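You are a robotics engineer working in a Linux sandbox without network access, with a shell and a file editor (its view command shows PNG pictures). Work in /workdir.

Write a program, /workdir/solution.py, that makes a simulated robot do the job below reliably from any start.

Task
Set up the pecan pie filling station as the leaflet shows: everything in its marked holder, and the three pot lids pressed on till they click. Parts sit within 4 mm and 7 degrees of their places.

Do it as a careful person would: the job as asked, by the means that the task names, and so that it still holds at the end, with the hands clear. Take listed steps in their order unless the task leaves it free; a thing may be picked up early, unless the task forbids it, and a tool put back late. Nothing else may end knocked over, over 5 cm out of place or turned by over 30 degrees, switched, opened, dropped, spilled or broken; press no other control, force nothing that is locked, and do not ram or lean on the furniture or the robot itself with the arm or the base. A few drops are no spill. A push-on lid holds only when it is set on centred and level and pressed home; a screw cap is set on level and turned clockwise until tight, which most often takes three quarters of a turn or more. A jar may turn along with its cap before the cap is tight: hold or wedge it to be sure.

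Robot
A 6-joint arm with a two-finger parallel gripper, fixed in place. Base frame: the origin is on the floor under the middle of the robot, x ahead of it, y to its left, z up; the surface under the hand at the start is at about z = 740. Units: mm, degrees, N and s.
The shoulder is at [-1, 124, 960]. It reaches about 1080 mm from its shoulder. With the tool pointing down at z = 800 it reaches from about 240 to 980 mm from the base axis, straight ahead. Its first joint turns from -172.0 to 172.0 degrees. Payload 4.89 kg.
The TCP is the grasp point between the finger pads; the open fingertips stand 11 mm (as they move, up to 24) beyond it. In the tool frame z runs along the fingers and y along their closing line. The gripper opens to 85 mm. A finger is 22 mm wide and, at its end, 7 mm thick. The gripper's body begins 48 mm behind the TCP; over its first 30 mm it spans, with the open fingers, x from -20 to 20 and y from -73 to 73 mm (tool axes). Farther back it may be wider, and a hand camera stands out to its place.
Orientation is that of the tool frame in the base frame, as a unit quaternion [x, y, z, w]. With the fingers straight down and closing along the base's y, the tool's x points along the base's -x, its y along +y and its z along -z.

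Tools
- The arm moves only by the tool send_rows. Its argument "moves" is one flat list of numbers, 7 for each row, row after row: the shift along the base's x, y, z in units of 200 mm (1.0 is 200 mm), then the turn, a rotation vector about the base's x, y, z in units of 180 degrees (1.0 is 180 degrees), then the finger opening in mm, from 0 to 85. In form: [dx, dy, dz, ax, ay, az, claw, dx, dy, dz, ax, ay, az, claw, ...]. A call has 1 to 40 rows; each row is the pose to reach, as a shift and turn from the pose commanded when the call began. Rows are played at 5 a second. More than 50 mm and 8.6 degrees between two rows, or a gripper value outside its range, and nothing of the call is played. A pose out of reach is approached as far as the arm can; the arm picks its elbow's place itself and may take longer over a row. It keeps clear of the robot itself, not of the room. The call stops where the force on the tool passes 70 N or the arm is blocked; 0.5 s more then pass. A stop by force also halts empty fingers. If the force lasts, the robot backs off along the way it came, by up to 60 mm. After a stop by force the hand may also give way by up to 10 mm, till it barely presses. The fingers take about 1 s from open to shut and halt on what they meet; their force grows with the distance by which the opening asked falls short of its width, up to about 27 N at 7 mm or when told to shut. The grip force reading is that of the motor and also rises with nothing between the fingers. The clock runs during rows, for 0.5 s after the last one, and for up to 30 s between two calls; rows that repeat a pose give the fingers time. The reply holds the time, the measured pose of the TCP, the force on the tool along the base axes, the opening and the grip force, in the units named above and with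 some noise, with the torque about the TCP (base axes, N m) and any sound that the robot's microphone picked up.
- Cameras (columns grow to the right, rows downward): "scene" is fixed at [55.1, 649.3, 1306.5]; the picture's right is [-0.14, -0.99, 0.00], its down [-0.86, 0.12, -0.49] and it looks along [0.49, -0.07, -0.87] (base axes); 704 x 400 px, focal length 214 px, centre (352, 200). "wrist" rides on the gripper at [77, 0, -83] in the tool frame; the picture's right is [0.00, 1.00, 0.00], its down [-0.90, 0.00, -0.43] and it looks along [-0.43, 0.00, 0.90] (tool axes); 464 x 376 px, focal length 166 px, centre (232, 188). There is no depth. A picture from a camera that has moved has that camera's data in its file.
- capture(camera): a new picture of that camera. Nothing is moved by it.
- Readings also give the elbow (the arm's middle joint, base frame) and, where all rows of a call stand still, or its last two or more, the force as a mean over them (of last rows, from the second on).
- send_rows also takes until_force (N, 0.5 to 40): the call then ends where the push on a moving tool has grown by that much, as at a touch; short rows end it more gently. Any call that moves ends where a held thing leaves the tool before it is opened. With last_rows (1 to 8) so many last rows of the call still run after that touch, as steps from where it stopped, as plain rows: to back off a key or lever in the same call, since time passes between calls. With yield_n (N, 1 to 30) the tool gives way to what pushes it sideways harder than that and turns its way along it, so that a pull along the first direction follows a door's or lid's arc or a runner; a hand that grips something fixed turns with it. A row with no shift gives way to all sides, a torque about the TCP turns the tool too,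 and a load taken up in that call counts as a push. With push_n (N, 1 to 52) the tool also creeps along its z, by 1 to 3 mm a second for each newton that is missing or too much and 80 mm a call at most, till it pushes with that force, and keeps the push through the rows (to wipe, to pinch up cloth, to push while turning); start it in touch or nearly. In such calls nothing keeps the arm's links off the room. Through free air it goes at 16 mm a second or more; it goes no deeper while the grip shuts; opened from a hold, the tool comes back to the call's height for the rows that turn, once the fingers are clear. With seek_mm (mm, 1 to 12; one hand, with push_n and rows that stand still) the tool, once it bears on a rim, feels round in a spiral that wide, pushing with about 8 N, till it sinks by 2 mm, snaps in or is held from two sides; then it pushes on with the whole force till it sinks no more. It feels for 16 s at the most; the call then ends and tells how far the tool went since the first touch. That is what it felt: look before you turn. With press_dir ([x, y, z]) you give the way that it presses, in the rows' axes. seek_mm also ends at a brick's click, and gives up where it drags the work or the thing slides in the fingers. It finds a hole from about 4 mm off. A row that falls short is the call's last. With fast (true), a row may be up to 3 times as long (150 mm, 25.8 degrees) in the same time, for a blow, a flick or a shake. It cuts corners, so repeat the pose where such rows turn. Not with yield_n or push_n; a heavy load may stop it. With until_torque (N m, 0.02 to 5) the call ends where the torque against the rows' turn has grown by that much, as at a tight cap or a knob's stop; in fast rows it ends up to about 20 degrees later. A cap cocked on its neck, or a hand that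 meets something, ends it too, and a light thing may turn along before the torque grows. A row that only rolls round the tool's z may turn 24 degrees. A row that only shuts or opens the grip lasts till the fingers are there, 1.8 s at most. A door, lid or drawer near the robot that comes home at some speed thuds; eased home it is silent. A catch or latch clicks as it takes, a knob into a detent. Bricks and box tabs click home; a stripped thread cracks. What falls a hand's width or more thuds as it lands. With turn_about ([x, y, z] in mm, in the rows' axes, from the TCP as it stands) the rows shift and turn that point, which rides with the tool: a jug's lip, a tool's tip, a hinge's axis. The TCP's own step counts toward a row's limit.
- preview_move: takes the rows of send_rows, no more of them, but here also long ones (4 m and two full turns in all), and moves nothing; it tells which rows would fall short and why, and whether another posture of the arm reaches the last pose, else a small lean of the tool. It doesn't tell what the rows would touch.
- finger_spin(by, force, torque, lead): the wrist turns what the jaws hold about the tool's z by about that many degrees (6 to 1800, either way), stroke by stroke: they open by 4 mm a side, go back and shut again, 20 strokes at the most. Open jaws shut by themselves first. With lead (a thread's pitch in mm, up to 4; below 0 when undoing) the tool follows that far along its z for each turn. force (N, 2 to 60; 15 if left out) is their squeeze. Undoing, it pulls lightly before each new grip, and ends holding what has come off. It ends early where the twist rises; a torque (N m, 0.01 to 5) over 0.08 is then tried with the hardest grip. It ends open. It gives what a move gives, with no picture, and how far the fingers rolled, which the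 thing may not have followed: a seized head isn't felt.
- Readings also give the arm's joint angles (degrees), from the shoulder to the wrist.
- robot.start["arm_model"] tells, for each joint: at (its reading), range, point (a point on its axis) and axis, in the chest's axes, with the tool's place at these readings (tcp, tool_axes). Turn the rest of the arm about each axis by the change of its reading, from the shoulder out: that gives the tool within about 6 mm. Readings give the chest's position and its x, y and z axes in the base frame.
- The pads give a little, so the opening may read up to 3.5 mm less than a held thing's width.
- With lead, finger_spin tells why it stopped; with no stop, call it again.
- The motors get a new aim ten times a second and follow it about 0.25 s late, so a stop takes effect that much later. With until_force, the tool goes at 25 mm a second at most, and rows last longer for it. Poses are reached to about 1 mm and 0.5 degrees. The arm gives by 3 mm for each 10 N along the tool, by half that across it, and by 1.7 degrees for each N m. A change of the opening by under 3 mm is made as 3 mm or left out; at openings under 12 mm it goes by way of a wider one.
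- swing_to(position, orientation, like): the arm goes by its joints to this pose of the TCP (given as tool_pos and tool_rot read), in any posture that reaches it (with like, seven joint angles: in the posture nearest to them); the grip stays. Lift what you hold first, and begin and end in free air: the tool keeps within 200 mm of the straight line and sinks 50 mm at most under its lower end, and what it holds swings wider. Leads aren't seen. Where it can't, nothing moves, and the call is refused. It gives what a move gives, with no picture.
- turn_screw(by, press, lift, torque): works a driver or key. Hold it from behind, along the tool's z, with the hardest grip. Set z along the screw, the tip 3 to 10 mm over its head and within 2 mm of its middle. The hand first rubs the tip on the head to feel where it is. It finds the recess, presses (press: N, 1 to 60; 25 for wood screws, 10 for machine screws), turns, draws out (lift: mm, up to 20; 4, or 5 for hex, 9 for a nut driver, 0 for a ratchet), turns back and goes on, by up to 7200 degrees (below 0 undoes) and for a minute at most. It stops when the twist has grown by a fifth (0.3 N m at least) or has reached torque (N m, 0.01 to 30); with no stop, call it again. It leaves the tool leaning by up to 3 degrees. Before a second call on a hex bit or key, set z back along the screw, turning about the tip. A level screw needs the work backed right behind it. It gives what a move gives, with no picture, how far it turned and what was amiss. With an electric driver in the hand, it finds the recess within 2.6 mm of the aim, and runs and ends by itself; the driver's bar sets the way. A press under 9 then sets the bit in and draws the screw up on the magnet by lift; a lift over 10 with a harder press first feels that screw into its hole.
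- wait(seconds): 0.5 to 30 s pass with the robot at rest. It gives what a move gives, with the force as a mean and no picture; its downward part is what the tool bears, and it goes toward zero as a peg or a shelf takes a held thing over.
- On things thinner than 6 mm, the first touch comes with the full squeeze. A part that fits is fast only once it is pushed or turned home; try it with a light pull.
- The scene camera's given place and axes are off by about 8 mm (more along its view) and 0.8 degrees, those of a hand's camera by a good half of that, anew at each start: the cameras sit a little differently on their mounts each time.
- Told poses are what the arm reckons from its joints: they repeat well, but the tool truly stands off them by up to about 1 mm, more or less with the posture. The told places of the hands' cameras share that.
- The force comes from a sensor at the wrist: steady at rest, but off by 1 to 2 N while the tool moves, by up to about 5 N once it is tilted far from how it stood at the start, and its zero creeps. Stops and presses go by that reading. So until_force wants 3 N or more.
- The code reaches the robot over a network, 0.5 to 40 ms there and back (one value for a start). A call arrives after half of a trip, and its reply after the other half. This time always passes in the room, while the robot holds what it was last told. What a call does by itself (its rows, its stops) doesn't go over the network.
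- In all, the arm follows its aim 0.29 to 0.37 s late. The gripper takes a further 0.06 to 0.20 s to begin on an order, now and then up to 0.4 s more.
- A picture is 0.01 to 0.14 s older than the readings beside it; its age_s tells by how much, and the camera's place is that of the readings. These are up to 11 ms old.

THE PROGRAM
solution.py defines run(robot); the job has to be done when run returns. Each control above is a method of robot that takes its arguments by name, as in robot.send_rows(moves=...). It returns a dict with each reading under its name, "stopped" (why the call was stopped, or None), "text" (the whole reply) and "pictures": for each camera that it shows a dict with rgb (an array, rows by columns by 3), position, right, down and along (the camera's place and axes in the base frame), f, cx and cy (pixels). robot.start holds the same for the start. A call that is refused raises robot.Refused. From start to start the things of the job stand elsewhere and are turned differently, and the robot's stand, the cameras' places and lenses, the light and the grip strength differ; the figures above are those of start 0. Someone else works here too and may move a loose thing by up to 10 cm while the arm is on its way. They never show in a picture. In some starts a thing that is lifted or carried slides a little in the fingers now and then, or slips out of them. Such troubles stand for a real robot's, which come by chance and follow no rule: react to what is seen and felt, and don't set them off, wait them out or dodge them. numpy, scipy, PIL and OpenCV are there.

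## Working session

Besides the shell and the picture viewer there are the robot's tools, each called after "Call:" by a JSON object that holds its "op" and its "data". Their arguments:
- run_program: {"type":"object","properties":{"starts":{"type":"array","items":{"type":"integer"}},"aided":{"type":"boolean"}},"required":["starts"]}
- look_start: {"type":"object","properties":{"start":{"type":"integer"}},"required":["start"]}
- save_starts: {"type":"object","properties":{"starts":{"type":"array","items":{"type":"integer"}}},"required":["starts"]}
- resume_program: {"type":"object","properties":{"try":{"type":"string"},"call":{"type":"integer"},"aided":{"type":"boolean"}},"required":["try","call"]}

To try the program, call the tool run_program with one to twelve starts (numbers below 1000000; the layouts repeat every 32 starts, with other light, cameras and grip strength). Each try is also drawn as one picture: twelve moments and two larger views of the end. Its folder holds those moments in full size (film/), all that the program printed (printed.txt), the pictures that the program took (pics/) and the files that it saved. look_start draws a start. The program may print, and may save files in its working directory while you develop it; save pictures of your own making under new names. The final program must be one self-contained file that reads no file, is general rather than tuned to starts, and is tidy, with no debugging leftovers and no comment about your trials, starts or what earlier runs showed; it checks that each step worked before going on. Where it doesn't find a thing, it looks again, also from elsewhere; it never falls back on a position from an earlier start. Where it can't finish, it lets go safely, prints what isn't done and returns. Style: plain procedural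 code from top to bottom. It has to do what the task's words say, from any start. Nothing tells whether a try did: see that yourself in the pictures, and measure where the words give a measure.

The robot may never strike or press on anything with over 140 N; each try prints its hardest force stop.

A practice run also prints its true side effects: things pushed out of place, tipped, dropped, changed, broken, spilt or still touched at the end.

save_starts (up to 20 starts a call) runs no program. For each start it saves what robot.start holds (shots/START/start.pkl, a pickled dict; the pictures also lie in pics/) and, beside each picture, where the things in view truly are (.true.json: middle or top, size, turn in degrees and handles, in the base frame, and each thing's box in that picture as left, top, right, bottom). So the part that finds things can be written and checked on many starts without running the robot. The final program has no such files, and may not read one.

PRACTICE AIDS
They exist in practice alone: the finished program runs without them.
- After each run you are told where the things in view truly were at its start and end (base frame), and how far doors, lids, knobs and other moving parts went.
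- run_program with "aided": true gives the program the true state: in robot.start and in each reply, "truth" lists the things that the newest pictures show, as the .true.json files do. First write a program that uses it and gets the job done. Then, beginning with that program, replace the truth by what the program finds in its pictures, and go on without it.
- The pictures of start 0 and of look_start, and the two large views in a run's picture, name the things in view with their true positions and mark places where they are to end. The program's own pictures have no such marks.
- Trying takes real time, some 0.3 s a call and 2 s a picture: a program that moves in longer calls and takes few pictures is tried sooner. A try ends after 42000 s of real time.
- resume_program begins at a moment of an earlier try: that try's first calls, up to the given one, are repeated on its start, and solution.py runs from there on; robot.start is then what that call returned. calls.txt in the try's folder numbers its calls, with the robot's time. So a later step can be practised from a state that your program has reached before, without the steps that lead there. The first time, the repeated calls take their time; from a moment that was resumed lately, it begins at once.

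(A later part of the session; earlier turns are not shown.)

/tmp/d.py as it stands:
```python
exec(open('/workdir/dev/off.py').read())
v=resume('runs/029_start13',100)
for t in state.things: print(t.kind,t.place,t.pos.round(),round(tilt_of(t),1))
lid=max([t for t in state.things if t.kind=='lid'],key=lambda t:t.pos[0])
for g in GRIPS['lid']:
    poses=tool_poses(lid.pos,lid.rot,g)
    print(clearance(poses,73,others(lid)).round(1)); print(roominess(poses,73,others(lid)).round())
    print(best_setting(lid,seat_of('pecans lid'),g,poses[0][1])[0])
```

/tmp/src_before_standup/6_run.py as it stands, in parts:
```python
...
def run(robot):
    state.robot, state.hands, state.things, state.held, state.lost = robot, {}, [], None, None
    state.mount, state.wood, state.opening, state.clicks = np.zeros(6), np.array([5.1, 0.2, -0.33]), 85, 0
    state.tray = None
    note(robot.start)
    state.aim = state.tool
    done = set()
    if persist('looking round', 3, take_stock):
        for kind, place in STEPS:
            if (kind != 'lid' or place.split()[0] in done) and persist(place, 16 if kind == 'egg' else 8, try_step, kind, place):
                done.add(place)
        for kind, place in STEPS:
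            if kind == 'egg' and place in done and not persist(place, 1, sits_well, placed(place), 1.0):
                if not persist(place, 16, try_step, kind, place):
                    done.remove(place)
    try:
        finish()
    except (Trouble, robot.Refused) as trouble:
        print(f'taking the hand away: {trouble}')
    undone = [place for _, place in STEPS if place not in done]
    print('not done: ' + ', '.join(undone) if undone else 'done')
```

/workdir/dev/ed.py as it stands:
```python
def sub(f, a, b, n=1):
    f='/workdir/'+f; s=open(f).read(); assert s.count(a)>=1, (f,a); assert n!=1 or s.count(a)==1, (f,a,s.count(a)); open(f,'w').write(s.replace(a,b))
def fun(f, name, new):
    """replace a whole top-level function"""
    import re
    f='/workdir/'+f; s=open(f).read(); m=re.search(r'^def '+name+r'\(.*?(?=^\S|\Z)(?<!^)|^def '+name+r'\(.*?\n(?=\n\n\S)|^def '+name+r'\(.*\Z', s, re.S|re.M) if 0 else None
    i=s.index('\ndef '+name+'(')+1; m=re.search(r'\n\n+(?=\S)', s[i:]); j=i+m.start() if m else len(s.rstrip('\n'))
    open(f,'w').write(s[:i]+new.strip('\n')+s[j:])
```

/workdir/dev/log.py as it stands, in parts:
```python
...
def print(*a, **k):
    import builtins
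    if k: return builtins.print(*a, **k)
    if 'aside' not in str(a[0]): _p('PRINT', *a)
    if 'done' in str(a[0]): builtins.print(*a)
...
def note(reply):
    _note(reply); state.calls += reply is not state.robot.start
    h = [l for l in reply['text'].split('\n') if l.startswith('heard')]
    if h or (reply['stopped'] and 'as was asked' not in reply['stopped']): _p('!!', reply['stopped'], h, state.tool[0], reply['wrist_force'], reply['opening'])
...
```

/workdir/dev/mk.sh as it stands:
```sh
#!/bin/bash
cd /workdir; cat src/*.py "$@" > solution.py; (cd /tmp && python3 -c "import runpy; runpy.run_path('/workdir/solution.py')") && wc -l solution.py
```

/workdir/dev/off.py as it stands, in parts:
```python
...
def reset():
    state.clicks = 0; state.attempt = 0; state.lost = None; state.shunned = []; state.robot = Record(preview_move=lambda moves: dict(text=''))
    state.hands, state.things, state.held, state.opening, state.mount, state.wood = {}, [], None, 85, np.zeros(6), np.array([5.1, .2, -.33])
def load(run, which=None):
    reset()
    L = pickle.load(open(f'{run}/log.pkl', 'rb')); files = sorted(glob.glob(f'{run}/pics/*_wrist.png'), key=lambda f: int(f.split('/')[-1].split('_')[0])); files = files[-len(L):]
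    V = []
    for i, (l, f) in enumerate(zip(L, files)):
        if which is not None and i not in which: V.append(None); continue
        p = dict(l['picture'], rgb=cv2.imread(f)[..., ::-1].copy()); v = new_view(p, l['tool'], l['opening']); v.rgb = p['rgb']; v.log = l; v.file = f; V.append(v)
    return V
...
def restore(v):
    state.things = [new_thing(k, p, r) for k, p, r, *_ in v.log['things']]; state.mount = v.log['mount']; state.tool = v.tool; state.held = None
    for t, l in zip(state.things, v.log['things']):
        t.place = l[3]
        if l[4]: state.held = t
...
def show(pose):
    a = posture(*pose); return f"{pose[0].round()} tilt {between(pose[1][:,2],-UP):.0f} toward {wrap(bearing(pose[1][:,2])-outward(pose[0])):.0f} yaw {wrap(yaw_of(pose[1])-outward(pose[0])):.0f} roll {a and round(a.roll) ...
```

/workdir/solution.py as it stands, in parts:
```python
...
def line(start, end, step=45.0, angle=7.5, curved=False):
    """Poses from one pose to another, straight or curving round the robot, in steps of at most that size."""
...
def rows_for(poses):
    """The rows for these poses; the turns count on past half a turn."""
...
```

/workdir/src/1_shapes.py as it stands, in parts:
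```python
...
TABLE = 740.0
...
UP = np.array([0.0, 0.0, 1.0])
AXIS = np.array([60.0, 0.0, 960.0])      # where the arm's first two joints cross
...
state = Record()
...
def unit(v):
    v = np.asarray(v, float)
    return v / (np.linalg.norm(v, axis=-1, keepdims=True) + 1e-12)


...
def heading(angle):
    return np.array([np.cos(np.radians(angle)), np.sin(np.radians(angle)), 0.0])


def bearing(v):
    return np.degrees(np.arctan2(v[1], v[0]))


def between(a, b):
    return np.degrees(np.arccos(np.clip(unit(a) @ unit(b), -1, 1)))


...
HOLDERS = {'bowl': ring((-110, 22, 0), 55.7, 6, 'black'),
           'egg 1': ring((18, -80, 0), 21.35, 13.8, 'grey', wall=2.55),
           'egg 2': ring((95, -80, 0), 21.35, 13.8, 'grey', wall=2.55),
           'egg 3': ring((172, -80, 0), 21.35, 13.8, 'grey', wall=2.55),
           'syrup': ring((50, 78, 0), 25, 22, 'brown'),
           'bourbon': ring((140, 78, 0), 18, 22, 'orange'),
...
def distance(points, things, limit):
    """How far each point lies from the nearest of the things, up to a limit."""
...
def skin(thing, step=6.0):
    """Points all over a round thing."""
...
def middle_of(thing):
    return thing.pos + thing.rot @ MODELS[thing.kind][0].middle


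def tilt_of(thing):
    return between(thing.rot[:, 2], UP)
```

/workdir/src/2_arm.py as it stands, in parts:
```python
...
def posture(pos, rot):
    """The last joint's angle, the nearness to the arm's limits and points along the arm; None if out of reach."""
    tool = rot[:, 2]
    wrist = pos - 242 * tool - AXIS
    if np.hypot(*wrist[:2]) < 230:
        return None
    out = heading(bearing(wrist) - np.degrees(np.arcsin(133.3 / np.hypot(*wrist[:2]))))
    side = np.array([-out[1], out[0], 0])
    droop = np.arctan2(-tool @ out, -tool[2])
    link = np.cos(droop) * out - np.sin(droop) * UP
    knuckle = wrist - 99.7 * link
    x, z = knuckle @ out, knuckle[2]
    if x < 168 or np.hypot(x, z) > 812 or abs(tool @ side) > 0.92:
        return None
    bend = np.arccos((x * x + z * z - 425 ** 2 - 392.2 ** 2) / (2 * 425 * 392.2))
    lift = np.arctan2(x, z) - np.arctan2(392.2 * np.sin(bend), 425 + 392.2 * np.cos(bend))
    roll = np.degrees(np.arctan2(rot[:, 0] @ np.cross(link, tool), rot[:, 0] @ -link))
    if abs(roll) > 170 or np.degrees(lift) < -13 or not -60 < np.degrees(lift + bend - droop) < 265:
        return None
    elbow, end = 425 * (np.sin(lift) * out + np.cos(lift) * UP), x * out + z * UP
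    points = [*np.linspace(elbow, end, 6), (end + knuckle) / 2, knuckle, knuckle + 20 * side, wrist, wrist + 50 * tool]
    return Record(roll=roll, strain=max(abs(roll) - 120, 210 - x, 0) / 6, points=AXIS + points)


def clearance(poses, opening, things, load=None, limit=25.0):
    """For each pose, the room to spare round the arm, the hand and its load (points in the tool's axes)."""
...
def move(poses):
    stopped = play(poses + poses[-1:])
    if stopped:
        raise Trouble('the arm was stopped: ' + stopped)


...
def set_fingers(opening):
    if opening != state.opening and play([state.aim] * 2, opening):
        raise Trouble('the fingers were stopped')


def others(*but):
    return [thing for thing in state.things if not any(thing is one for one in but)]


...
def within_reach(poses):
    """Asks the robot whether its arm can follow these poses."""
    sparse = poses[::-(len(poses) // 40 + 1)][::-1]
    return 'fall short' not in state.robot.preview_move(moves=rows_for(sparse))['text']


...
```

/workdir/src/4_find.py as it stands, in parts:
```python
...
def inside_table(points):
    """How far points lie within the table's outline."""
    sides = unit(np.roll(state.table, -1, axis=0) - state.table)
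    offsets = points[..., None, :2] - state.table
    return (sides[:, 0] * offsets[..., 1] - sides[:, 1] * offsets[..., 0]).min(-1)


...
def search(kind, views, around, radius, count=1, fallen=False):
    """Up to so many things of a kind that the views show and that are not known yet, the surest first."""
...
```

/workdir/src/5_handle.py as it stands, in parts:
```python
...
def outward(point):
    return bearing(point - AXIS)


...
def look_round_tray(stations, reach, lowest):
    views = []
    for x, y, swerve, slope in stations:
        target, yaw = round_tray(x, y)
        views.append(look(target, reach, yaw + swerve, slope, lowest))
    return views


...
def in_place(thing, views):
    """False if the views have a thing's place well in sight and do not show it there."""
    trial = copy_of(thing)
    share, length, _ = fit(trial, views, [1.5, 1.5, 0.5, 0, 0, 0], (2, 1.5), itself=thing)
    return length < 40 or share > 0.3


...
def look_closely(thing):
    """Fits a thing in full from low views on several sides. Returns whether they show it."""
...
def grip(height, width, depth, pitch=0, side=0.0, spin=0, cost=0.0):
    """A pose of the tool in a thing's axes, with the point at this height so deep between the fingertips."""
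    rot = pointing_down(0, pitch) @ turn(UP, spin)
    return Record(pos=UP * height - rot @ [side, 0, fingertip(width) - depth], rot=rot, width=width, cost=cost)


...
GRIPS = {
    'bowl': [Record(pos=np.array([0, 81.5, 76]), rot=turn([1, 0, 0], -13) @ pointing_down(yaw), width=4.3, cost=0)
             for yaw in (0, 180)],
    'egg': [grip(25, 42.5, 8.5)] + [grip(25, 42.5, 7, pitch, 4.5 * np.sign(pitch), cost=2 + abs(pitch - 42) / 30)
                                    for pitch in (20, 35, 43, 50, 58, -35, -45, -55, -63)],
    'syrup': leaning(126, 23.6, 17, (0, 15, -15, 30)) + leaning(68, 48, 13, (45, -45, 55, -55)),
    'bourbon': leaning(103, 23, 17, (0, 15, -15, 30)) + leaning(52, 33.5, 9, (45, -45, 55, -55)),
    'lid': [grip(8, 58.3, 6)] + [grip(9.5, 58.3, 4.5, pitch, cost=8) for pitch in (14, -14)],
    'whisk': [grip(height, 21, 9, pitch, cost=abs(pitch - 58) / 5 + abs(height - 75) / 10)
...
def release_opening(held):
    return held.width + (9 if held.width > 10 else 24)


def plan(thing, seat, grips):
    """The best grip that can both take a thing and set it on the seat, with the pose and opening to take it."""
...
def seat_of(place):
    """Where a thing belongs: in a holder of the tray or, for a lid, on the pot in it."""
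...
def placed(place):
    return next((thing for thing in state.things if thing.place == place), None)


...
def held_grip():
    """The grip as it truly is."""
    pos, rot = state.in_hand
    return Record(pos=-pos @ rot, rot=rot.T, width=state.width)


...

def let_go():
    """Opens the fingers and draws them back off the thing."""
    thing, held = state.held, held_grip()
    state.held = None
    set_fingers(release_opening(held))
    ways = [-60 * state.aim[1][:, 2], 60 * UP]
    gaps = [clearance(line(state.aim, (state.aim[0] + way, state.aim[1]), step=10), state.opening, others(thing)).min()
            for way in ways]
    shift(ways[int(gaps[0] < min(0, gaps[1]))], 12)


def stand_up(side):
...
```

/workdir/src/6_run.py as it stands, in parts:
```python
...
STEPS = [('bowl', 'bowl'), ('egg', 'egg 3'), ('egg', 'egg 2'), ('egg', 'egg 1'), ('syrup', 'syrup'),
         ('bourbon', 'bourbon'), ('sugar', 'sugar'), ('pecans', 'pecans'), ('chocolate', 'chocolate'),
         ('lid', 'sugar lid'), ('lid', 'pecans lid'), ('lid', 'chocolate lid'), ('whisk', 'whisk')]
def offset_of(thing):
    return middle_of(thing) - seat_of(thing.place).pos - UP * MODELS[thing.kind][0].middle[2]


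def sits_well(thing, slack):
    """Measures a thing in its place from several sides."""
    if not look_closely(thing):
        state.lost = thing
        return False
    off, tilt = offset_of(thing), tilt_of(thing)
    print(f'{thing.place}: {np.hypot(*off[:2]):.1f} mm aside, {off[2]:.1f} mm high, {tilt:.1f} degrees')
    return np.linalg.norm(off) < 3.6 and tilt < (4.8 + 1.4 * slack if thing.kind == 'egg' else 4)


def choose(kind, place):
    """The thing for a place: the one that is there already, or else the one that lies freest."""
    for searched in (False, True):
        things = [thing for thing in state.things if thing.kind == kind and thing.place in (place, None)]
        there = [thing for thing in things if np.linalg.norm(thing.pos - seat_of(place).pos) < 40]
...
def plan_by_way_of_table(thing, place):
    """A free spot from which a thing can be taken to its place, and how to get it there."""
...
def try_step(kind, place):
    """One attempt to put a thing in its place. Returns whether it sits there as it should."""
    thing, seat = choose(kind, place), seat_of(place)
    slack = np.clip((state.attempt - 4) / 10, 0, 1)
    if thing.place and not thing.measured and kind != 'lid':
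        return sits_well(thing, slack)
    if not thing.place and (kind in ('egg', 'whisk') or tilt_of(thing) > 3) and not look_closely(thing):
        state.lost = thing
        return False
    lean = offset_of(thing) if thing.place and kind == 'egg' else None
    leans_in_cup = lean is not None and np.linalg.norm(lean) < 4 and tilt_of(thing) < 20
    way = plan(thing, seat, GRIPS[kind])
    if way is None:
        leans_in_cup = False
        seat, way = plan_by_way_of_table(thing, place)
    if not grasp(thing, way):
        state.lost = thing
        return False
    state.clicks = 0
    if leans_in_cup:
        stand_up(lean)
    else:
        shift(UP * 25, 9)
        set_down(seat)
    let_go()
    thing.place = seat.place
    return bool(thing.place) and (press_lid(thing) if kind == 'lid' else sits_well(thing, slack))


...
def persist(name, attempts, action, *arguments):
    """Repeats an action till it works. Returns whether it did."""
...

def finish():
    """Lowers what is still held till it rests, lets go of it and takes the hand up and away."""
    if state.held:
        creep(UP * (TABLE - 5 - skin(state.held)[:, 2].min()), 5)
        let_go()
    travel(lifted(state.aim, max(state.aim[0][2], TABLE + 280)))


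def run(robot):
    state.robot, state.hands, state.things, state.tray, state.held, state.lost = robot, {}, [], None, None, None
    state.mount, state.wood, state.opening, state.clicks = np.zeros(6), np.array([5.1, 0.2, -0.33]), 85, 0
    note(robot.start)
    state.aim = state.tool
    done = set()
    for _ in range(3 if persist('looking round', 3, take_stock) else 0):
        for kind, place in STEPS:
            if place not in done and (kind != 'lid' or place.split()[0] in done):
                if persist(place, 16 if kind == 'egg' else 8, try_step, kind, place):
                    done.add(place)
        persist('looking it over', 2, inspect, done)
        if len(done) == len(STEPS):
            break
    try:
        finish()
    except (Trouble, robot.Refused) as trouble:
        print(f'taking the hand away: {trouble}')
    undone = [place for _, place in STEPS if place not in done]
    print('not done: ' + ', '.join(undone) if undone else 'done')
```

```bash
cd /workdir && cat > dev/eg6.py <<'E'
"""outcome of each stand_up"""
exec(open('/workdir/dev/off.py').read())
import re
rows=[]
for run in sys.argv[1:]:
    L=pickle.load(open(run+'/log.pkl','rb')); reset(); T=open(run+'/trace.txt').read().split('\n')
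    for k,l in enumerate(T):
        if ' stand_up ' not in l: continue
        i=int(re.search(r' v(\d+) ',l)[1]); nx=[m for m in T[k:k+4] if 'sits_well egg' in m]
        if not nx: continue
        j=int(re.search(r' v(\d+) ',nx[0])[1]); p=re.search(r'egg \d',nx[0])[0]
        if j+1>=len(L): continue
        tr=L[i]['things'][0]; s=tr[1]+tr[2]@HOLDERS[p].at
        a=[t for t in L[i]['things'] if t[3]==p]; b=[t for t in L[j+1]['things'] if t[3]==p]
        if not a or not b: continue
        a,b=a[0],b[0]; u=unit((a[1]+28.6*a[2][:,2]-s)[:2]); R=L[i]['tool'][1]; y=unit(R[:2,1]); x=np.array([y[1],-y[0]]); x*=np.sign(x@R[:2,0])
        f=(b[1]-s)[:2]; e=f-0.8*u; w=unit(b[2][:2,2]); n=np.array([-u[1],u[0]])
        rows.append([abs(u@y),between(a[2][:,2],UP),e@x,e@y,e@u,e@n,between(b[2][:,2],UP),f@w,f@[-w[1],w[0]],between(np.r_[u,0],np.r_[w,0]),between(R[:,2],-UP),(a[1]-s)[:2]@n])
rows=np.array(rows); rows=rows[rows[:,0].argsort()]
print('|u.y| pretilt  ex ey  eu en  tilt along perp dAz tooltilt preperp')
np.set_printoptions(formatter=dict(float=lambda v:f'{v:5.1f}'),threshold=99999); print(rows)
for lo,hi in ((0,.4),(.4,.8),(.8,1.01)):
    r=rows[(rows[:,0]>=lo)&(rows[:,0]<hi)]; m=r[:,6]+2*abs(r[:,8]); print(lo,len(r),'mean',r[:,2:6].mean(0),'sd',r[:,2:6].std(0),'m<5',(m<5).mean().round(2),'tilt<4.8',(r[:,6]<4.8).mean().round(2))
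E
python3 dev/eg6.py runs/027_*; cat dev/lay.py
```

```text
|u.y| pretilt  ex ey  eu en  tilt along perp dAz tooltilt preperp
[[  0.0  11.2   0.6  -0.5  -0.6  -0.5   4.8   0.2  -0.5   2.4   8.8  -0.0]
 [  0.0   6.8  -0.1   0.6   0.1   0.6   3.6   0.7   0.8  18.9   7.0  -0.3]
 [  0.0   5.8  -0.0  -0.5   0.0  -0.5   4.4   0.2  -0.9  49.1   5.5   0.3]
 [  0.0   5.0  -0.0  -0.1  -0.0   0.1   6.8  -0.8  -0.3 168.6   4.9   0.5]
 [  0.0   9.7  -0.2  -0.5  -0.3   0.5   4.1   0.4   0.6  15.1   9.6   0.2]
 [  0.0   7.1  -0.7  -0.7  -0.6   0.8   7.4  -0.8   0.1  96.4   7.1   0.3]
 [  0.0   7.1   0.9   0.3  -0.8   0.4   5.8  -0.2   0.3  24.4   6.5   0.1]
 [  0.0   6.7   0.2  -0.2   0.2   0.3   3.5   1.0  -0.0  16.0   6.6  -0.1]
 [  0.0   6.0   1.0  -0.2  -1.0  -0.2   6.0  -0.2  -0.2   9.1   6.0   0.2]
 [  0.1   7.4   0.7  -0.2  -0.7  -0.3   5.8  -0.0  -0.3  26.3   7.4   0.1]
 [  0.1   6.7  -0.5  -0.1  -0.5   0.1   4.9   0.3   0.0  16.5   6.6   0.9]
 [  0.1  10.2   1.0   0.4  -1.0   0.3   6.0  -0.4   0.2  27.5  10.0  -0.6]
 [  0.1   9.2   0.3  -0.1   0.3   0.1   4.9   0.1   1.1  81.8   8.9  -0.0]
 [  0.1   4.9   0.1   0.1   0.1  -0.1   3.7   0.8  -0.4  16.6   4.7   0.0]
 [  0.1   4.8  -0.2   1.0  -0.1  -1.0   7.5  -1.2  -0.1 120.0   5.1  -0.3]
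 [  0.1   9.4  -0.8  -0.7  -0.9   0.6   5.1  -0.2   0.5  18.4   9.3  -1.6]
 [  0.1   7.5  -0.6   0.5  -0.6  -0.4   4.0   0.2  -0.4  11.9   7.5  -0.1]
 [  0.1   6.2  -0.9  -0.9  -1.0   0.8   4.5   0.0   0.8  11.6   6.0  -0.5]
 [  0.1   8.1   0.2   0.2  -0.2   0.2   3.7   0.6  -0.1  25.1   8.2   0.5]
 [  0.1   9.8  -2.1  -1.0  -2.2   0.7   9.2  -1.5  -0.0  26.6   9.6  -1.0]
 [  0.2   6.0   0.7   0.9  -0.5   1.0   7.4  -0.8   0.6  66.3   5.7  -0.2]
 [  0.2   5.1  -0.3  -0.4  -0.4   0.4   5.0   0.2   0.5  30.2   4.9  -0.5]
 [  0.2   7.0   0.2  -1.0  -0.0   1.0   8.1  -1.2   0.4 110.9   6.8  -0.6]
 [  0.2   7.4   0.1   2.4   0.5  -2.4  10.9  -2.7   0.0 119.2   7.5  -0.1]
 [  0.2   8.4   0.7  -0.7  -0.8  -0.6   6.0  -0.5  -0.3  60.2   8.3   0.9]
 [  0.2   8.1  -0.4   0.5  -0.5  -0.4   5.1   0.2  -0.5  21.2   7.8   0.3]
 [  0.2   6.0  -0.9  -1.8  -1.3   1.6   9.0  -1.6   0.5  58.1   5.9  -0.3]
 [  0.2   7.4   0.6   0.9   0.4  -1.0   8.3  -1.6  -0.0 138.3   7.5   1.4]
 [  0.2   5.8  -0.1   0.4  -0.0  -0.4   3.5   0.9  -0.1  17.5   5.7  -0.3]
 [  0.2   6.4   0.1   0.4  -0.0  -0.4   4.0   0.4  -0.8  35.5   6.5   0.6]
 [  0.2   7.7  -0.2  -0.0  -0.2  -0.0   4.6   0.5  -0.2  18.0   7.5   0.6]
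 [  0.2   4.9  -0.5  -1.6  -0.8   1.5   8.4  -1.4   0.6  65.2   4.8  -0.1]
 [  0.2   6.9   0.7   0.9  -0.8   0.7   7.3  -0.7   0.2  70.3   6.9  -0.3]
 [  0.2   9.3  -0.8  -1.2  -1.1   1.0   6.4  -0.6   0.8  21.4   9.6  -0.6]
 [  0.2   8.0   0.2   0.8  -0.4   0.7   4.5   0.1   0.8  16.3   7.6  -0.7]
 [  0.2   9.7  -1.0  -0.2  -0.9   0.5   4.9  -0.1   0.5   2.6   9.8   1.2]
 [  0.3   9.0   0.7  -0.3  -0.7  -0.1   5.1  -0.1  -0.1  53.0   9.0   0.7]
 [  0.3  11.1  -1.2  -0.1  -1.2   0.4   5.0   0.3   0.5  67.7  11.1   1.1]
 [  0.3   8.3   0.4   0.2  -0.4   0.1   4.4   0.1   0.4  57.3   8.4  -0.0]
 [  0.3   5.3  -0.0  -0.2  -0.1  -0.2   3.8   0.7  -0.3   2.4   5.5  -0.5]
 [  0.3   7.9  -2.5  -0.4   2.5   0.4  14.3  -3.4  -0.1 175.2   7.9   0.4]
 [  0.3   7.1   0.6  -1.2  -0.9  -1.0   7.6  -1.0  -0.3  67.9  12.9   0.7]
 [  0.3   6.4  -0.1  -0.4  -0.0  -0.4   6.5  -0.8   0.4 177.6   6.5   0.4]
 [  0.3   5.1   0.4  -1.2   0.7   1.0   9.7  -1.8   0.1 142.8   4.7   0.6]
 [  0.3   6.7  -1.0   1.4  -1.4  -1.0   6.8  -0.8  -0.8  16.4   6.6  -0.3]
 [  0.3   5.7  -0.4   0.1  -0.4   0.0   4.0   0.4   0.1  18.2   5.6   0.7]
 [  0.4   5.3   1.0  -0.3   1.0  -0.0   9.1  -1.7   0.7 159.2   5.3   1.0]
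 [  0.4   5.7   0.2  -0.4  -0.1  -0.4   4.1   0.6  -0.6  14.3   5.6  -0.7]
 [  0.4   6.7   0.5  -0.7  -0.7  -0.5   5.3  -0.1  -0.5  18.5  14.2  -0.3]
 [  0.4   9.1   0.0  -0.1  -0.1  -0.1   3.7   0.7   0.0   7.6   9.0   1.0]
 [  0.4   6.8  -0.3  -0.1  -0.3  -0.1   4.8  -0.0   0.5  98.7   6.6  -1.2]
 [  0.4   6.5  -0.4  -0.7  -0.1   0.8   5.3  -0.3   1.0  56.8   6.6   0.5]
 [  0.4   7.6  -0.3  -0.8  -0.6   0.6   4.9  -0.1   0.7  25.3   7.8  -0.4]
 [  0.5   4.9  -0.9   0.3  -1.0   0.1   6.5  -0.2   0.1   3.6   4.7   1.0]
 [  0.5   5.3  -0.4  -0.6  -0.1   0.7   6.7  -0.6   0.8  85.9   5.3  -0.8]
 [  0.5   6.4   1.6  -0.9   0.9   1.6  10.2  -2.3  -0.3 144.8   6.6   1.0]
 [  0.6  10.2  -0.9   1.9   0.3  -2.1   9.4  -2.2  -0.9  95.1  10.2   0.1]
 [  0.6   4.9   0.5  -0.5  -0.7  -0.1   4.9   0.1  -0.1  29.0   4.8   0.5]
 [  0.6   9.5  -1.0  -1.1   1.5  -0.3  11.1  -2.2   0.7 169.7  12.6  -0.8]
 [  0.7   6.5  -0.1  -0.1  -0.1   0.0   4.0   0.7   0.1   4.3   6.5   0.1]
 [  0.7  14.3   1.6   0.6   1.6   0.6  11.2  -2.5  -0.0 165.9  14.4  -0.2]
 [  0.7   7.3   0.2  -0.2  -0.0  -0.3   3.3   0.8  -0.2   7.3   7.2   0.2]
 [  0.7   7.4  -0.4   0.1   0.2   0.4   2.7   1.1  -0.3  35.6   7.4   0.8]
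 [  0.8   5.3  -0.2   1.3  -1.2  -0.7   5.3  -0.3  -0.7   3.9   5.5   0.4]
 [  0.8  10.9  -0.3   0.8  -0.5   0.7   5.7  -0.5   0.6  60.1  10.8   0.0]
 [  0.8   8.2   0.2   1.1  -1.0   0.5   5.3  -0.4   0.3  22.9   8.3  -0.3]
 [  0.8   7.3   0.3  -0.1   0.3  -0.2   3.5   1.0  -0.3   9.3   7.1   0.2]
 [  0.8   6.8   0.1  -0.9  -0.7   0.5   6.4  -0.5   0.3  66.1   7.0  -1.0]
 [  0.9   5.0   0.3   0.2   0.0  -0.4   4.3   0.4  -0.8  39.1   5.0   0.4]
 [  0.9   4.9  -1.3  -0.9  -0.4  -1.5   9.3  -1.5  -0.4  89.1  17.9   0.7]]
0 49 mean [ -0.1  -0.1  -0.4   0.1] sd [  0.7   0.8   0.7   0.7] m<5 0.18 tilt<4.8 0.35
0.4 15 mean [ -0.1  -0.0   0.0   0.1] sd [  0.8   0.8   0.8   0.8] m<5 0.27 tilt<4.8 0.33
0.8 6 mean [ -0.1   0.0  -0.4  -0.1] sd [  0.6   0.8   0.4   0.8] m<5 0.17 tilt<4.8 0.33
import pickle, numpy as np, json
from PIL import Image, ImageDraw
W=Image.new('RGB',(1600,1600),'white'); D=ImageDraw.Draw(W)
for s in range(32):
    t=json.load(open(f'shots/{s}/pics/000_scene.true.json'))['things']
    t2=json.load(open(f'shots/{s}/pics/000_wrist.true.json'))['things']
    r=[(x['name'][:5],round(np.hypot(x['centre'][0]-60,x['centre'][1])),round(np.degrees(np.arctan2(x['centre'][1],x['centre'][0]-60)))) for x in t if x['name'] not in('leaflet',)]
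    print(s,'rmin',min(r,key=lambda a:a[1]),'rmax',max(r,key=lambda a:a[1]),'ang',min(a[2] for a in r),max(a[2] for a in r),'eggs',[(x['centre'][2],x['tilt']) for x in t if 'brown' in x['name']],'wh',[(x['yaw'],x['tilt'],x['centre'][2]) for x in t if 'whisk' in x['name']])
    if s==1: print([x for x in t if 'flat' in x['name']])
```

```bash
cd /workdir && cat > /tmp/e.py <<'E'
exec(open('/workdir/dev/ed.py').read())
sub('src/5_handle.py',"""    'lid': [grip(8, 58.3, 6)] + [grip(9.5, 58.3, 4.5, pitch, cost=8) for pitch in (14, -14)],""",
"""    'lid': [grip(8, 58.3, 6)] + [grip(9.5, 58.3, 4.5, pitch, 4.5 * np.sign(pitch), cost=6 + abs(pitch) / 6)
                                 for pitch in (14, -14, 28, -28, 42, -42)],""")
fun('src/6_run.py','sits_well','''
def sits_well(thing, slack):
    """Measures a thing in its place from several sides. With little slack, an egg also has to be likely to stay so.

    An egg whose foot stands beside the line of its lean may roll round its cup and then lean more."""
    if not look_closely(thing):
        state.lost = thing
        return False
    off, tilt = offset_of(thing), tilt_of(thing)
    print(f'{thing.place}: {np.hypot(*off[:2]):.1f} mm aside, {off[2]:.1f} mm high, {tilt:.1f} degrees')
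    beside = abs((thing.pos - seat_of(thing.place).pos) @ heading(bearing(thing.rot[:, 2]) + 90))
    upright = tilt + 2 * (1 - slack) * beside < 5 + 1.2 * slack if thing.kind == 'egg' else tilt < 4
    return upright and np.linalg.norm(off) < 3.6
''')
sub('src/6_run.py',"slack = np.clip((state.attempt - 4) / 10, 0, 1)","slack = np.clip((state.attempt - 5) / 12, 0, 1)")
fun('src/6_run.py','inspect','''
def inspect(done, slack):
    """Looks at the station again and strikes off what has moved since it was set down, as an egg may."""
    views = look_round_tray([(-60, -20, 50, 55), (60, -20, -50, 55)], 300, TABLE + 260)
    for kind, place in STEPS:
        thing = placed(place)
        if place in done and kind != 'lid':
            if not (thing and (kind != 'egg' and in_place(thing, views) or sits_well(thing, slack))):
                done.remove(place)
    return True


def work_through(steps, done, slack):
    """Does these steps in their order, looks the result over and mends what is amiss."""
    for _ in range(3):
        for kind, place in steps:
            if place not in done and (kind != 'lid' or place.split()[0] in done):
                if persist(place, 20 if kind == 'egg' else 8, try_step, kind, place):
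                    done.add(place)
        persist('looking it over', 2, inspect, done, slack)
        if len(done) == len(steps):
            return
''')
s=open('/workdir/src/6_run.py').read()
a=s.index("    for _ in range(3 if persist('looking round'"); b=s.index("    try:\n        finish()")
s=s[:a]+"""    if persist('looking round', 3, take_stock):
        work_through(STEPS[:4], done, 0.6)
        work_through(STEPS, done, 1)
"""+s[b:]
open('/workdir/src/6_run.py','w').write(s)
E
python3 /tmp/e.py && python3 /tmp/d.py | tail -21 | grep -v "^\[" ; python3 /tmp/d.py | tail -21 | grep "^\[" | awk 'NR%2==0' | sed 's/-999\.//g'
cat > dev/reach.py <<'E'
"""can each thing be planned for after a shove?"""
exec(open('/workdir/dev/off.py').read())
rng=np.random.default_rng(int(sys.argv[1]))
for run in sys.argv[2:]:
    L=pickle.load(open(run+'/log.pkl','rb'))
    i=next((k for k,l in enumerate(L) if l['tag'].split('<')[0] in('grasp','pick_up')),None)
    if i is None or L[i].get('table') is None: continue
    reset(); v=Record(log=L[i],tool=L[i]['tool']); restore(v); state.tray=state.things[0]; state.table=L[i]['table']; state.aim=v.tool; state.reply=dict(opening=85); n=0; t0=time.time()
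    for kind,place in STEPS:
        c=[t for t in state.things if t.kind==kind and not t.place]
        if not c: continue
        thing=c[rng.integers(len(c))]; home=thing.pos.copy(),thing.rot.copy(); out=outward(middle_of(thing))
        for ang,by in ((0,100),(180,100),(rng.uniform(0,360),rng.uniform(40,100)),(rng.uniform(0,360),rng.uniform(40,100))):
            if kind=='egg' and tilt_of(thing)<45: break
            thing.pos=home[0]+by*heading(out+ang); pts=skin(thing)
            if inside_table(pts).min()<15 or distance(pts,others(thing),30).min()<12: continue
            n+=1; state.shunned=[]; how='direct'
            way=plan(thing,seat_of(place),GRIPS[kind])
            if way is None:
                try: way=plan_by_way_of_table(thing,place)[1]; how='table'
                except Trouble: how='FAIL'
            if how!='direct' and (kind!='egg' or how=='FAIL'): print(run[-12:],place,how,'r',round(np.hypot(*(middle_of(thing)-AXIS)[:2])),'from origin',round(np.hypot(*middle_of(thing)[:2])),'gap',distance(pts,others(thing),99).min().round(),middle_of(thing).round(),flush=True)
        s=seat_of(place); thing.pos,thing.rot,thing.place=s.pos,s.rot,place
    print(run,n,'tried',round(time.time()-t0),'s',flush=True)
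E
(python3 dev/reach.py 1 runs/027_* runs/024_start7* > /tmp/reach1.txt 2>&1 &) ; (python3 dev/reach.py 2 runs/020_* runs/024_start6* > /tmp/reach2.txt 2>&1 &) ; sleep 240; cat /tmp/reach1.txt /tmp/reach2.txt
```

```text
28.53294885241421
28.283150771706005
28.079204741521764
27.618012189485356
27.639394129369833
26.910477728943206
27.211735917544658
[                       ]
[                       ]
[                       ]
[  29.   29.   29.   29.   29.   29.                   24.   27.]
[            21.   22.   21.    21.   24.   27.   29.      ]
[   23.   29.   29.   29.   29.                  ]
[                21.   24.   26.   29.      ]
runs/027_start13 31 tried 12 s
runs/027_start14 28 tried 12 s
runs/027_start16 26 tried 15 s
runs/027_start17 23 tried 13 s
runs/027_start18 29 tried 19 s
runs/027_start21 27 tried 19 s
runs/027_start22 25 tried 17 s
runs/027_start23 25 tried 16 s
runs/024_start71 26 tried 15 s
runs/024_start72 26 tried 17 s
runs/024_start74 33 tried 19 s
runs/024_start75 23 tried 14 s
runs/024_start76 32 tried 19 s
runs/020_start32 33 tried 17 s
runs/020_start33 26 tried 15 s
runs/020_start36 26 tried 15 s
runs/020_start38 21 tried 13 s
runs/020_start41 34 tried 24 s
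runs/020_start47 28 tried 14 s
/020_start51 whisk table r 470 from origin 514 gap 15.0 [397. 327. 756.]
runs/020_start51 28 tried 17 s
runs/020_start56 22 tried 13 s
runs/024_start66 28 tried 16 s
runs/024_start67 27 tried 16 s
```

```bash
cd /workdir && pgrep -af reach.py; cat src/6_run.py | sed -n 1,30p; sed -n '/^def inspect/,$p' src/6_run.py; grep -n "'lid': \[grip" -A1 src/5_handle.py; dev/mk.sh dev/log.py
```

```text
# ---------------------------------------------------------------- the job

STEPS = [('bowl', 'bowl'), ('egg', 'egg 3'), ('egg', 'egg 2'), ('egg', 'egg 1'), ('syrup', 'syrup'),
         ('bourbon', 'bourbon'), ('sugar', 'sugar'), ('pecans', 'pecans'), ('chocolate', 'chocolate'),
         ('lid', 'sugar lid'), ('lid', 'pecans lid'), ('lid', 'chocolate lid'), ('whisk', 'whisk')]


def offset_of(thing):
    return middle_of(thing) - seat_of(thing.place).pos - UP * MODELS[thing.kind][0].middle[2]


def sits_well(thing, slack):
    """Measures a thing in its place from several sides. With little slack, an egg also has to be likely to stay so.

    An egg whose foot stands beside the line of its lean may roll round its cup and then lean more."""
    if not look_closely(thing):
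        state.lost = thing
        return False
    off, tilt = offset_of(thing), tilt_of(thing)
    print(f'{thing.place}: {np.hypot(*off[:2]):.1f} mm aside, {off[2]:.1f} mm high, {tilt:.1f} degrees')
    beside = abs((thing.pos - seat_of(thing.place).pos) @ heading(bearing(thing.rot[:, 2]) + 90))
    upright = tilt + 2 * (1 - slack) * beside < 5 + 1.2 * slack if thing.kind == 'egg' else tilt < 4
    return upright and np.linalg.norm(off) < 3.6


def choose(kind, place):
    """The thing for a place: the one that is there already, or else the one that lies freest."""
    for searched in (False, True):
        things = [thing for thing in state.things if thing.kind == kind and thing.place in (place, None)]
        there = [thing for thing in things if np.linalg.norm(thing.pos - seat_of(place).pos) < 40]
def inspect(done, slack):
    """Looks at the station again and strikes off what has moved since it was set down, as an egg may."""
    views = look_round_tray([(-60, -20, 50, 55), (60, -20, -50, 55)], 300, TABLE + 260)
    for kind, place in STEPS:
        thing = placed(place)
        if place in done and kind != 'lid':
            if not (thing and (kind != 'egg' and in_place(thing, views) or sits_well(thing, slack))):
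                done.remove(place)
    return True


def work_through(steps, done, slack):
    """Does these steps in their order, looks the result over and mends what is amiss."""
    for _ in range(3):
        for kind, place in steps:
            if place not in done and (kind != 'lid' or place.split()[0] in done):
                if persist(place, 20 if kind == 'egg' else 8, try_step, kind, place):
                    done.add(place)
        persist('looking it over', 2, inspect, done, slack)
        if len(done) == len(steps):
            return


def finish():
    """Lowers what is still held till it rests, lets go of it and takes the hand up and away."""
    if state.held:
        creep(UP * (TABLE - 5 - skin(state.held)[:, 2].min()), 5)
        let_go()
    travel(lifted(state.aim, max(state.aim[0][2], TABLE + 280)))


def run(robot):
    state.robot, state.hands, state.things, state.tray, state.held, state.lost = robot, {}, [], None, None, None
    state.mount, state.wood, state.opening, state.clicks = np.zeros(6), np.array([5.1, 0.2, -0.33]), 85, 0
    note(robot.start)
    state.aim = state.tool
    done = set()
    if persist('looking round', 3, take_stock):
        work_through(STEPS[:4], done, 0.6)
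        work_through(STEPS, done, 1)
    try:
        finish()
    except (Trouble, robot.Refused) as trouble:
        print(f'taking the hand away: {trouble}')
    undone = [place for _, place in STEPS if place not in done]
    print('not done: ' + ', '.join(undone) if undone else 'done')
181:    'lid': [grip(8, 58.3, 6)] + [grip(9.5, 58.3, 4.5, pitch, 4.5 * np.sign(pitch), cost=6 + abs(pitch) / 6)
182-                                 for pitch in (14, -14, 28, -28, 42, -42)],
1544 solution.py
```

```bash
cd /workdir && grep -n -B4 -A6 "out of reach" runs/027_start18/trace.txt | cut -c1-190 | head -24; python3 - <<'E'
import itertools
L=[l.split() for l in open('/workdir/runs/027_start18/calls.txt')]
for k,g in itertools.groupby(L,key=lambda l:l[3]):
    g=list(g)
    if k.startswith('preview') and len(g)>6: print(g[0],len(g))
E
grep -n -B2 -A2 "PRINT" runs/027_start14/trace.txt | cut -c1-170 | head -40
```

```text
45- 293.1 c143 v41 grasp egg True score 33 beta -63 tilt 42 open 58 width 42.2 grip 17.8 
46- 301.4 c146 v42 in hand 0.72 foot [ 0.2  0.  -1.8] turn [-0.  -0.1 -0. ] width 42.2 tilt 0.2 [true-me [ 1.1 -0.8  0.9] tilt 1]
47- 301.4 c146 v42 seen_seat [-0.2  0.4 -0.1] [0.74, 589.29, 0.41] 
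48- 304.9 c148 v42 creep True foot z 750.7 xy [472.9 360.6] F [-1.7, 1.5, -0.8] 
49: 307.8 c150 PRINT egg 2: the arm was stopped: a pose was out of reach
50- 342.1 c157 v45 look_closely egg [0.83, 238.63, 0.36] [469.9 360.8 779.1] tilt 9.4 az 143 [true-me [ 0.1  0.2 -0.1] tilt 8] (21s)
51- 347.8 c160 v46 still_there egg True [0.86, 74.83, 0.32] [true-me [-0.3  0.  -0.1] tilt 8] 
52- 354.8 c163 v46 grasp egg True score 54 beta 0 tilt 9 open 58 width 41.6 grip 18.0 
53- 357.4 c166 v47 in hand 0.88 foot [-1.2 -0.1  0.3] turn [ 0.2  0.  -0. ] width 41.6 tilt 0.3 [true-me [ 0.2 -0.6  1.1] tilt 5]
54- 357.4 c166 v47 seen_seat [ 0.   0.3 -0.1] [0.77, 789.03, 0.4] 
55- 360.9 c168 v47 creep True foot z 750.2 xy [472.6 360.2] F [-0.7, 0.9, -0.1] 
['199', '308.0', 's', 'preview_move'] 417
10-  95.1 c41 v14 try_step bowl True ----------------- 
11- 102.3 c45 v16 look_closely egg [0.9, 232.73, 0.25] [-19.5 708.4 760. ] tilt 96.8 az -156 [true-me [-0.5  0.6 -1. ] tilt 98] 
12: 102.3 c45 PRINT egg 3: there is no clear way for the arm
13- 109.3 c49 v18 look_closely egg [0.9, 229.44, 0.24] [-19.8 708.5 759.4] tilt 97.4 az -156 [true-me [-0.2  0.5 -0.4] tilt 98] 
14- 115.9 c52 v19 still_there egg True [1.0, 92.41, 0.19] [true-me [ 0.3  0.5 -0.4] tilt 98] 
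--
57- 350.4 c183 v49 still_there egg True [0.98, 92.52, 0.24] [true-me [ 0.1  0.9 -0.3] tilt 98] 
58- 358.6 c186 v49 grasp egg True score 36 beta 58 tilt 40 open 58 width 42.5 grip 20.5 
59: 360.1 c187 PRINT egg 1: there is no room for the hand at its place
60- 370.2 c190 v50 in hand 0.99 foot [-0.4 -0.1 -0.6] turn [ 0.1  0.  -0.2] width 42.5 tilt 98.0 [true-me [0.5 0.1 0.5] tilt 98]
61- 370.2 c190 v50 seen_seat [0. 0. 0.] [0.99, 98.41, 0.32] 
--
157- 851.2 c452 v107 look_closely egg [0.97, 320.31, 0.22] [436.1 390.8 779.5] tilt 5.7 az 5 [true-me [-0.1  1.2 -0.5] tilt 5] 
158- 851.2 c452 v107 sits_well egg 1 True off [ 2.6  0.2 -0.5] foot 0.20 
159: 854.0 c453 PRINT done
```

```bash
cd /workdir && cat > /tmp/d.py <<'E'
exec(open('/workdir/dev/off.py').read())
def info(pos,rot):
    tool=rot[:,2]; wrist=pos-242*tool-AXIS
    out = heading(bearing(wrist) - np.degrees(np.arcsin(133.3 / np.hypot(*wrist[:2])))); side=np.array([-out[1],out[0],0])
    droop=np.arctan2(-tool@out,-tool[2]); link=np.cos(droop)*out-np.sin(droop)*UP; k=wrist-99.7*link; x,z=k@out,k[2]
    bend = np.arccos((x * x + z * z - 425 ** 2 - 392.2 ** 2) / (2 * 425 * 392.2)); lift = np.arctan2(x, z) - np.arctan2(392.2 * np.sin(bend), 425 + 392.2 * np.cos(bend))
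    return f'x {x:.0f} z {z:.0f} side {tool@side:.2f} droop {np.degrees(droop):.0f} lift {np.degrees(lift):.0f} bend {np.degrees(bend):.0f} j4 {np.degrees(lift+bend-droop):.0f}'
L=pickle.load(open('runs/027_start18/log.pkl','rb'))
for i in range(41,47): print(i,show(L[i]['tool']),info(*L[i]['tool']))
p,r=L[42]['tool']; p=p-28*UP
for b in (0,20,40,60): print(b,info(p-b*r[:,2],r),'|',info(p+b*UP,r))
E
python3 /tmp/d.py; sed -n 192,202p runs/027_start18/calls.txt; cat dev/kin.py | head -40
```

```text
41 [ 28. 728. 816.] tilt 42 toward -3 yaw -3 roll -8 x 477 z -30 side 0.12 droop -42 lift 42 bend 109 j4 193
42 [462. 366. 816.] tilt 63 toward -72 yaw 108 roll -110 x 408 z -65 side -0.88 droop -18 lift 43 bend 119 j4 180
43 [392. 381. 880.] tilt 52 toward -63 yaw -63 roll 57 x 341 z 27 side -0.73 droop -26 lift 25 bend 131 j4 182
44 [466. 354. 846.] tilt 52 toward -0 yaw -0 roll -14 x 257 z -41 side 0.30 droop -50 lift 34 bend 143 j4 227
45 [474. 351. 846.] tilt 52 toward 56 yaw 56 roll -94 x 344 z 41 side 0.79 droop 3 lift 23 bend 130 j4 150
46 [462. 367. 841.] tilt 10 toward -80 yaw 93 roll -104 x 422 z 114 side -0.16 droop -3 lift 21 bend 115 j4 140
0 x 408 z -93 side -0.88 droop -18 lift 48 bend 118 j4 184 | x 408 z -93 side -0.88 droop -18 lift 48 bend 118 j4 184
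20 x 409 z -78 side -0.89 droop -14 lift 45 bend 119 j4 178 | x 408 z -73 side -0.88 droop -18 lift 45 bend 119 j4 181
40 x 410 z -63 side -0.89 droop -10 lift 43 bend 119 j4 172 | x 408 z -53 side -0.88 droop -18 lift 42 bend 120 j4 179
60 x 412 z -47 side -0.89 droop -6 lift 41 bend 119 j4 166 | x 408 z -33 side -0.88 droop -18 lift 39 bend 120 j4 176
192 295.0 s preview_move
193 301.4 s send_rows
194 301.4 s capture
195 302.5 s send_rows
196 304.9 s send_rows
197 306.2 s send_rows
198 307.8 s send_rows
199 308.0 s preview_move
200 308.0 s preview_move
201 308.1 s preview_move
202 308.1 s preview_move
import numpy as np, pickle
from scipy.spatial.transform import Rotation as Rot
def ik(p,R):
    tz=R[:,2]; W=p-242*tz-[60,0,960]; q1=np.arctan2(W[1],W[0])-np.arcsin(133.3/np.hypot(W[0],W[1]))
    er=np.array([np.cos(q1),np.sin(q1),0]); et=np.array([-er[1],er[0],0]); q6=np.arccos(tz@et)
    b=np.arctan2(-tz@er,-tz[2]); w=np.cos(b)*er-np.sin(b)*np.array([0,0,1]); k=W-99.7*w; x,z=k@er,k[2]
    q4=np.arccos(np.clip((x*x+z*z-425**2-392.2**2)/(2*425*392.2),-1,1)); q2=np.arctan2(x,z)-np.arctan2(392.2*np.sin(q4),425+392.2*np.cos(q4))
    q7=np.arctan2(R[:,0]@np.cross(tz,-w),R[:,0]@-w)
    return np.degrees([q1,q2,0,q4,q2+q4-b,q6,q7])
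if __name__=='__main__':
    for t,r in pickle.load(open('runs/006_start20/log.pkl','rb'))[::4]:
        print((ik(np.array(r['tool_pos']),Rot.from_quat(r['tool_rot']).as_matrix())-r['joint angles']).round(1))
```

```bash
cd /workdir && cat > dev/exp_p.py <<'E'

def run(robot):
    import builtins
    state.robot, state.hands, state.things, state.tray, state.held, state.lost = robot, {}, [], None, None, None
    state.mount, state.wood, state.opening, state.clicks = np.zeros(6), np.array([5.1, 0.2, -0.33]), 85, 0
    note(robot.start); state.aim = state.tool; state.opening = 51
    builtins.print(robot.start['text'])
    pos, rot = state.aim
    for name, way in (('back', -60 * rot[:, 2]), ('up', 60 * UP)):
        builtins.print(name, robot.preview_move(moves=rows_for(line(state.aim, (pos + way, rot), step=12)))['text'])
    r = robot.send_rows(moves=rows_for(line(state.aim, (pos - 60 * rot[:, 2], rot), step=12))); builtins.print(r['text']); note(r); state.aim = state.tool
    pos, rot = state.aim
    builtins.print('up', robot.preview_move(moves=rows_for(line(state.aim, (pos + 100 * UP, rot), step=25)))['text'])
E
cat src/*.py dev/log.py dev/exp_p.py > solution.py
```

```text
(no output)
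```

Call:
{"op": "resume_program", "data": {"try": "runs/027_start18", "call": 197, "aided": true}}

```text
start 18: the program ran to its end; ended at 308 s after 4 calls; force stops 0; side effects: none; picture: runs/030_start18/film.png
truly, at the start (base frame, mm): filling station tray middle [474.0, 485.0, 763.0], turned -50.0 degrees; small mixing bowl middle [258.0, 806.0, 778.0], turned 130.0 degrees; brown egg middle [145.0, 487.0, 760.0], turned -49.0 degrees; brown egg middle [26.0, 809.0, 759.0], turned 157.0 degrees; brown egg middle [199.0, 418.0, 760.0], turned -101.0 degrees; sugar pot middle [738.0, 315.0, 782.0], turned -173.0 degrees; pecan pot middle [558.0, 196.0, 782.0], turned 45.0 degrees; chocolate chip pot middle [773.0, 183.0, 782.0], turned -83.0 degrees; corn syrup bottle middle [811.0, 61.0, 807.0], turned 113.0 degrees; bourbon bottle middle [660.0, 258.0, 796.0], turned -139.0 degrees; short whisk middle [384.0, 300.0, 759.0], turned -39.0 degrees; pot lid middle [680.0, 81.0, 747.0], turned 28.0 degrees; pot lid middle [567.0, 90.0, 747.0], turned -141.0 degrees; pot lid middle [845.0, 242.0, 747.0], turned -46.0 degrees; egg flat middle [104.0, 599.0, 749.0], turned -44.0 degrees
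truly, at the end (base frame, mm): filling station tray middle [474.0, 485.0, 763.0], turned -50.0 degrees; small mixing bowl middle [420.0, 586.0, 789.0], turned 128.0 degrees; brown egg middle [145.0, 487.0, 760.0], turned -49.0 degrees; brown egg middle [470.0, 361.0, 779.0], turned 10.0 degrees; brown egg middle [520.0, 303.0, 779.0], turned -95.0 degrees; sugar pot middle [738.0, 315.0, 782.0], turned -173.0 degrees; pecan pot middle [558.0, 196.0, 782.0], turned 45.0 degrees; chocolate chip pot middle [773.0, 183.0, 782.0], turned -83.0 degrees; corn syrup bottle middle [811.0, 61.0, 807.0], turned 113.0 degrees; bourbon bottle middle [660.0, 258.0, 796.0], turned -139.0 degrees; short whisk middle [384.0, 300.0, 759.0], turned -39.0 degrees; pot lid middle [680.0, 81.0, 747.0], turned 28.0 degrees; pot lid middle [567.0, 90.0, 747.0], turned -141.0 degrees; pot lid middle [845.0, 242.0, 747.0], turned -46.0 degrees; leaflet middle [714.0, 648.0, 873.0], turned -49.0 degrees; egg flat middle [104.0, 599.0, 749.0], turned -44.0 degrees
time: 306.2
tool_pos: [463.8, 365.8, 785.6]
tool_rot: [0.823, -0.219, 0.506, 0.137]
wrist_force: [-1.5, 1.5, -1.2]
mean force: [-1.47, 1.47, -1.0]
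ft_torque: [-0.21, -0.2, -0.04]
opening: 50.8
grip_force: 0.1
joint angles: [50.5, 48.0, 0.0, 118.3, 184.1, 151.8, -110.3]
elbow: [255.1, 248.0, 1244.9]
joints allow a turn about the tool's z of: [280.0, -60.0]
chest position: [-0.1, -0.0, 960.0]
chest axes: [[1.0, 0.0, 0.0], [0.0, 1.0, 0.0], [0.0, 0.0, 1.0]]
back would fall short: row 5, 6, 7 (row 5: the arm would meet the robot's body; short by 10.0 mm and 0.0 degrees; no clear posture reaches the last pose from here; it does with the tool turned by [6.0, -3.0, 13.0] degrees about the base axes)
up every row is in reach
time: 307.8
tool_pos: [438.1, 381.0, 800.4]
tool_rot: [0.823, -0.219, 0.507, 0.137]
wrist_force: [-1.6, 1.3, -2.1]
ft_torque: [-0.25, -0.29, -0.01]
opening: 50.8
grip_force: 0.0
joint angles: [53.9, 44.3, 0.0, 118.9, 174.9, 152.6, -103.4]
elbow: [229.0, 243.8, 1263.9]
out of reach, approached as far as the arm can: row 5 (row 5: the arm would meet the robot's body; short by 10.0 mm and 0.0 degrees)
joints allow a turn about the tool's z of: [280.0, -70.0]
chest position: [-0.1, -0.0, 960.0]
chest axes: [[1.0, 0.0, 0.0], [0.0, 1.0, 0.0], [0.0, 0.0, 1.0]]
up would fall short: row 1, 2, 3, 4, 5 (row 1: the arm would meet the robot's body; short by 18.0 mm and 0.0 degrees; no clear posture reaches the last pose from here; it does with the tool turned by [6.0, -3.0, 13.0] degrees about the base axes)
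```

```bash
cd /workdir && cut -c1-700 runs/030_start18/printed.txt | grep -v -E "^(chest|elbow|ft_t|wrist_f|grip_f)"; dev/mk.sh dev/log.py
```

```text
time: 306.2
tool_pos: [463.8, 365.8, 785.6]
tool_rot: [0.823, -0.219, 0.506, 0.137]
mean force: [-1.47, 1.47, -1.0]
opening: 50.8
joint angles: [50.5, 48.0, 0.0, 118.3, 184.1, 151.8, -110.3]
joints allow a turn about the tool's z of: [280.0, -60.0]
back would fall short: row 5, 6, 7 (row 5: the arm would meet the robot's body; short by 10.0 mm and 0.0 degrees; no clear posture reaches the last pose from here; it does with the tool turned by [6.0, -3.0, 13.0] degrees about the base axes)
up every row is in reach
time: 307.8
tool_pos: [438.1, 381.0, 800.4]
tool_rot: [0.823, -0.219, 0.507, 0.137]
opening: 50.8
joint angles: [53.9, 44.3, 0.0, 118.9, 174.9, 152.6, -103.4]
out of reach, approached as far as the arm can: row 5 (row 5: the arm would meet the robot's body; short by 10.0 mm and 0.0 degrees)
joints allow a turn about the tool's z of: [280.0, -70.0]
up would fall short: row 1, 2, 3, 4, 5 (row 1: the arm would meet the robot's body; short by 18.0 mm and 0.0 degrees; no clear posture reaches the last pose from here; it does with the tool turned by [6.0, -3.0, 13.0] degrees about the base axes)
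1544 solution.py
```

```bash
cd /workdir && cat > /tmp/e.py <<'E'
exec(open('/workdir/dev/ed.py').read())
sub('src/2_arm.py',"    return Record(roll=roll, strain=max(abs(roll) - 120, 210 - x, 0) / 6, points=AXIS + points)",
"""    strain = max(abs(roll) - 120, 210 - x, 400 * (abs(tool @ side) - 0.75), 0) / 6
    return Record(roll=roll, strain=strain, points=AXIS + points)""")
fun('src/5_handle.py','let_go','''
def let_go():
    """Opens the fingers and draws them off the thing, backwards if there is room, or else upwards."""
    thing, held = state.held, held_grip()
    state.held = None
    set_fingers(release_opening(held))
    pos, rot = state.aim
    back, up = (line(state.aim, (pos + 60 * way, rot), step=12) for way in (-rot[:, 2], UP))
    room_back, room_up = (clearance(way, state.opening, others(thing)).min() for way in (back, up))
    move(back if room_back >= min(0, room_up) and within_reach(back) else up)
''')
E
python3 /tmp/e.py && dev/mk.sh dev/log.py
```

```text
1545 solution.py
```

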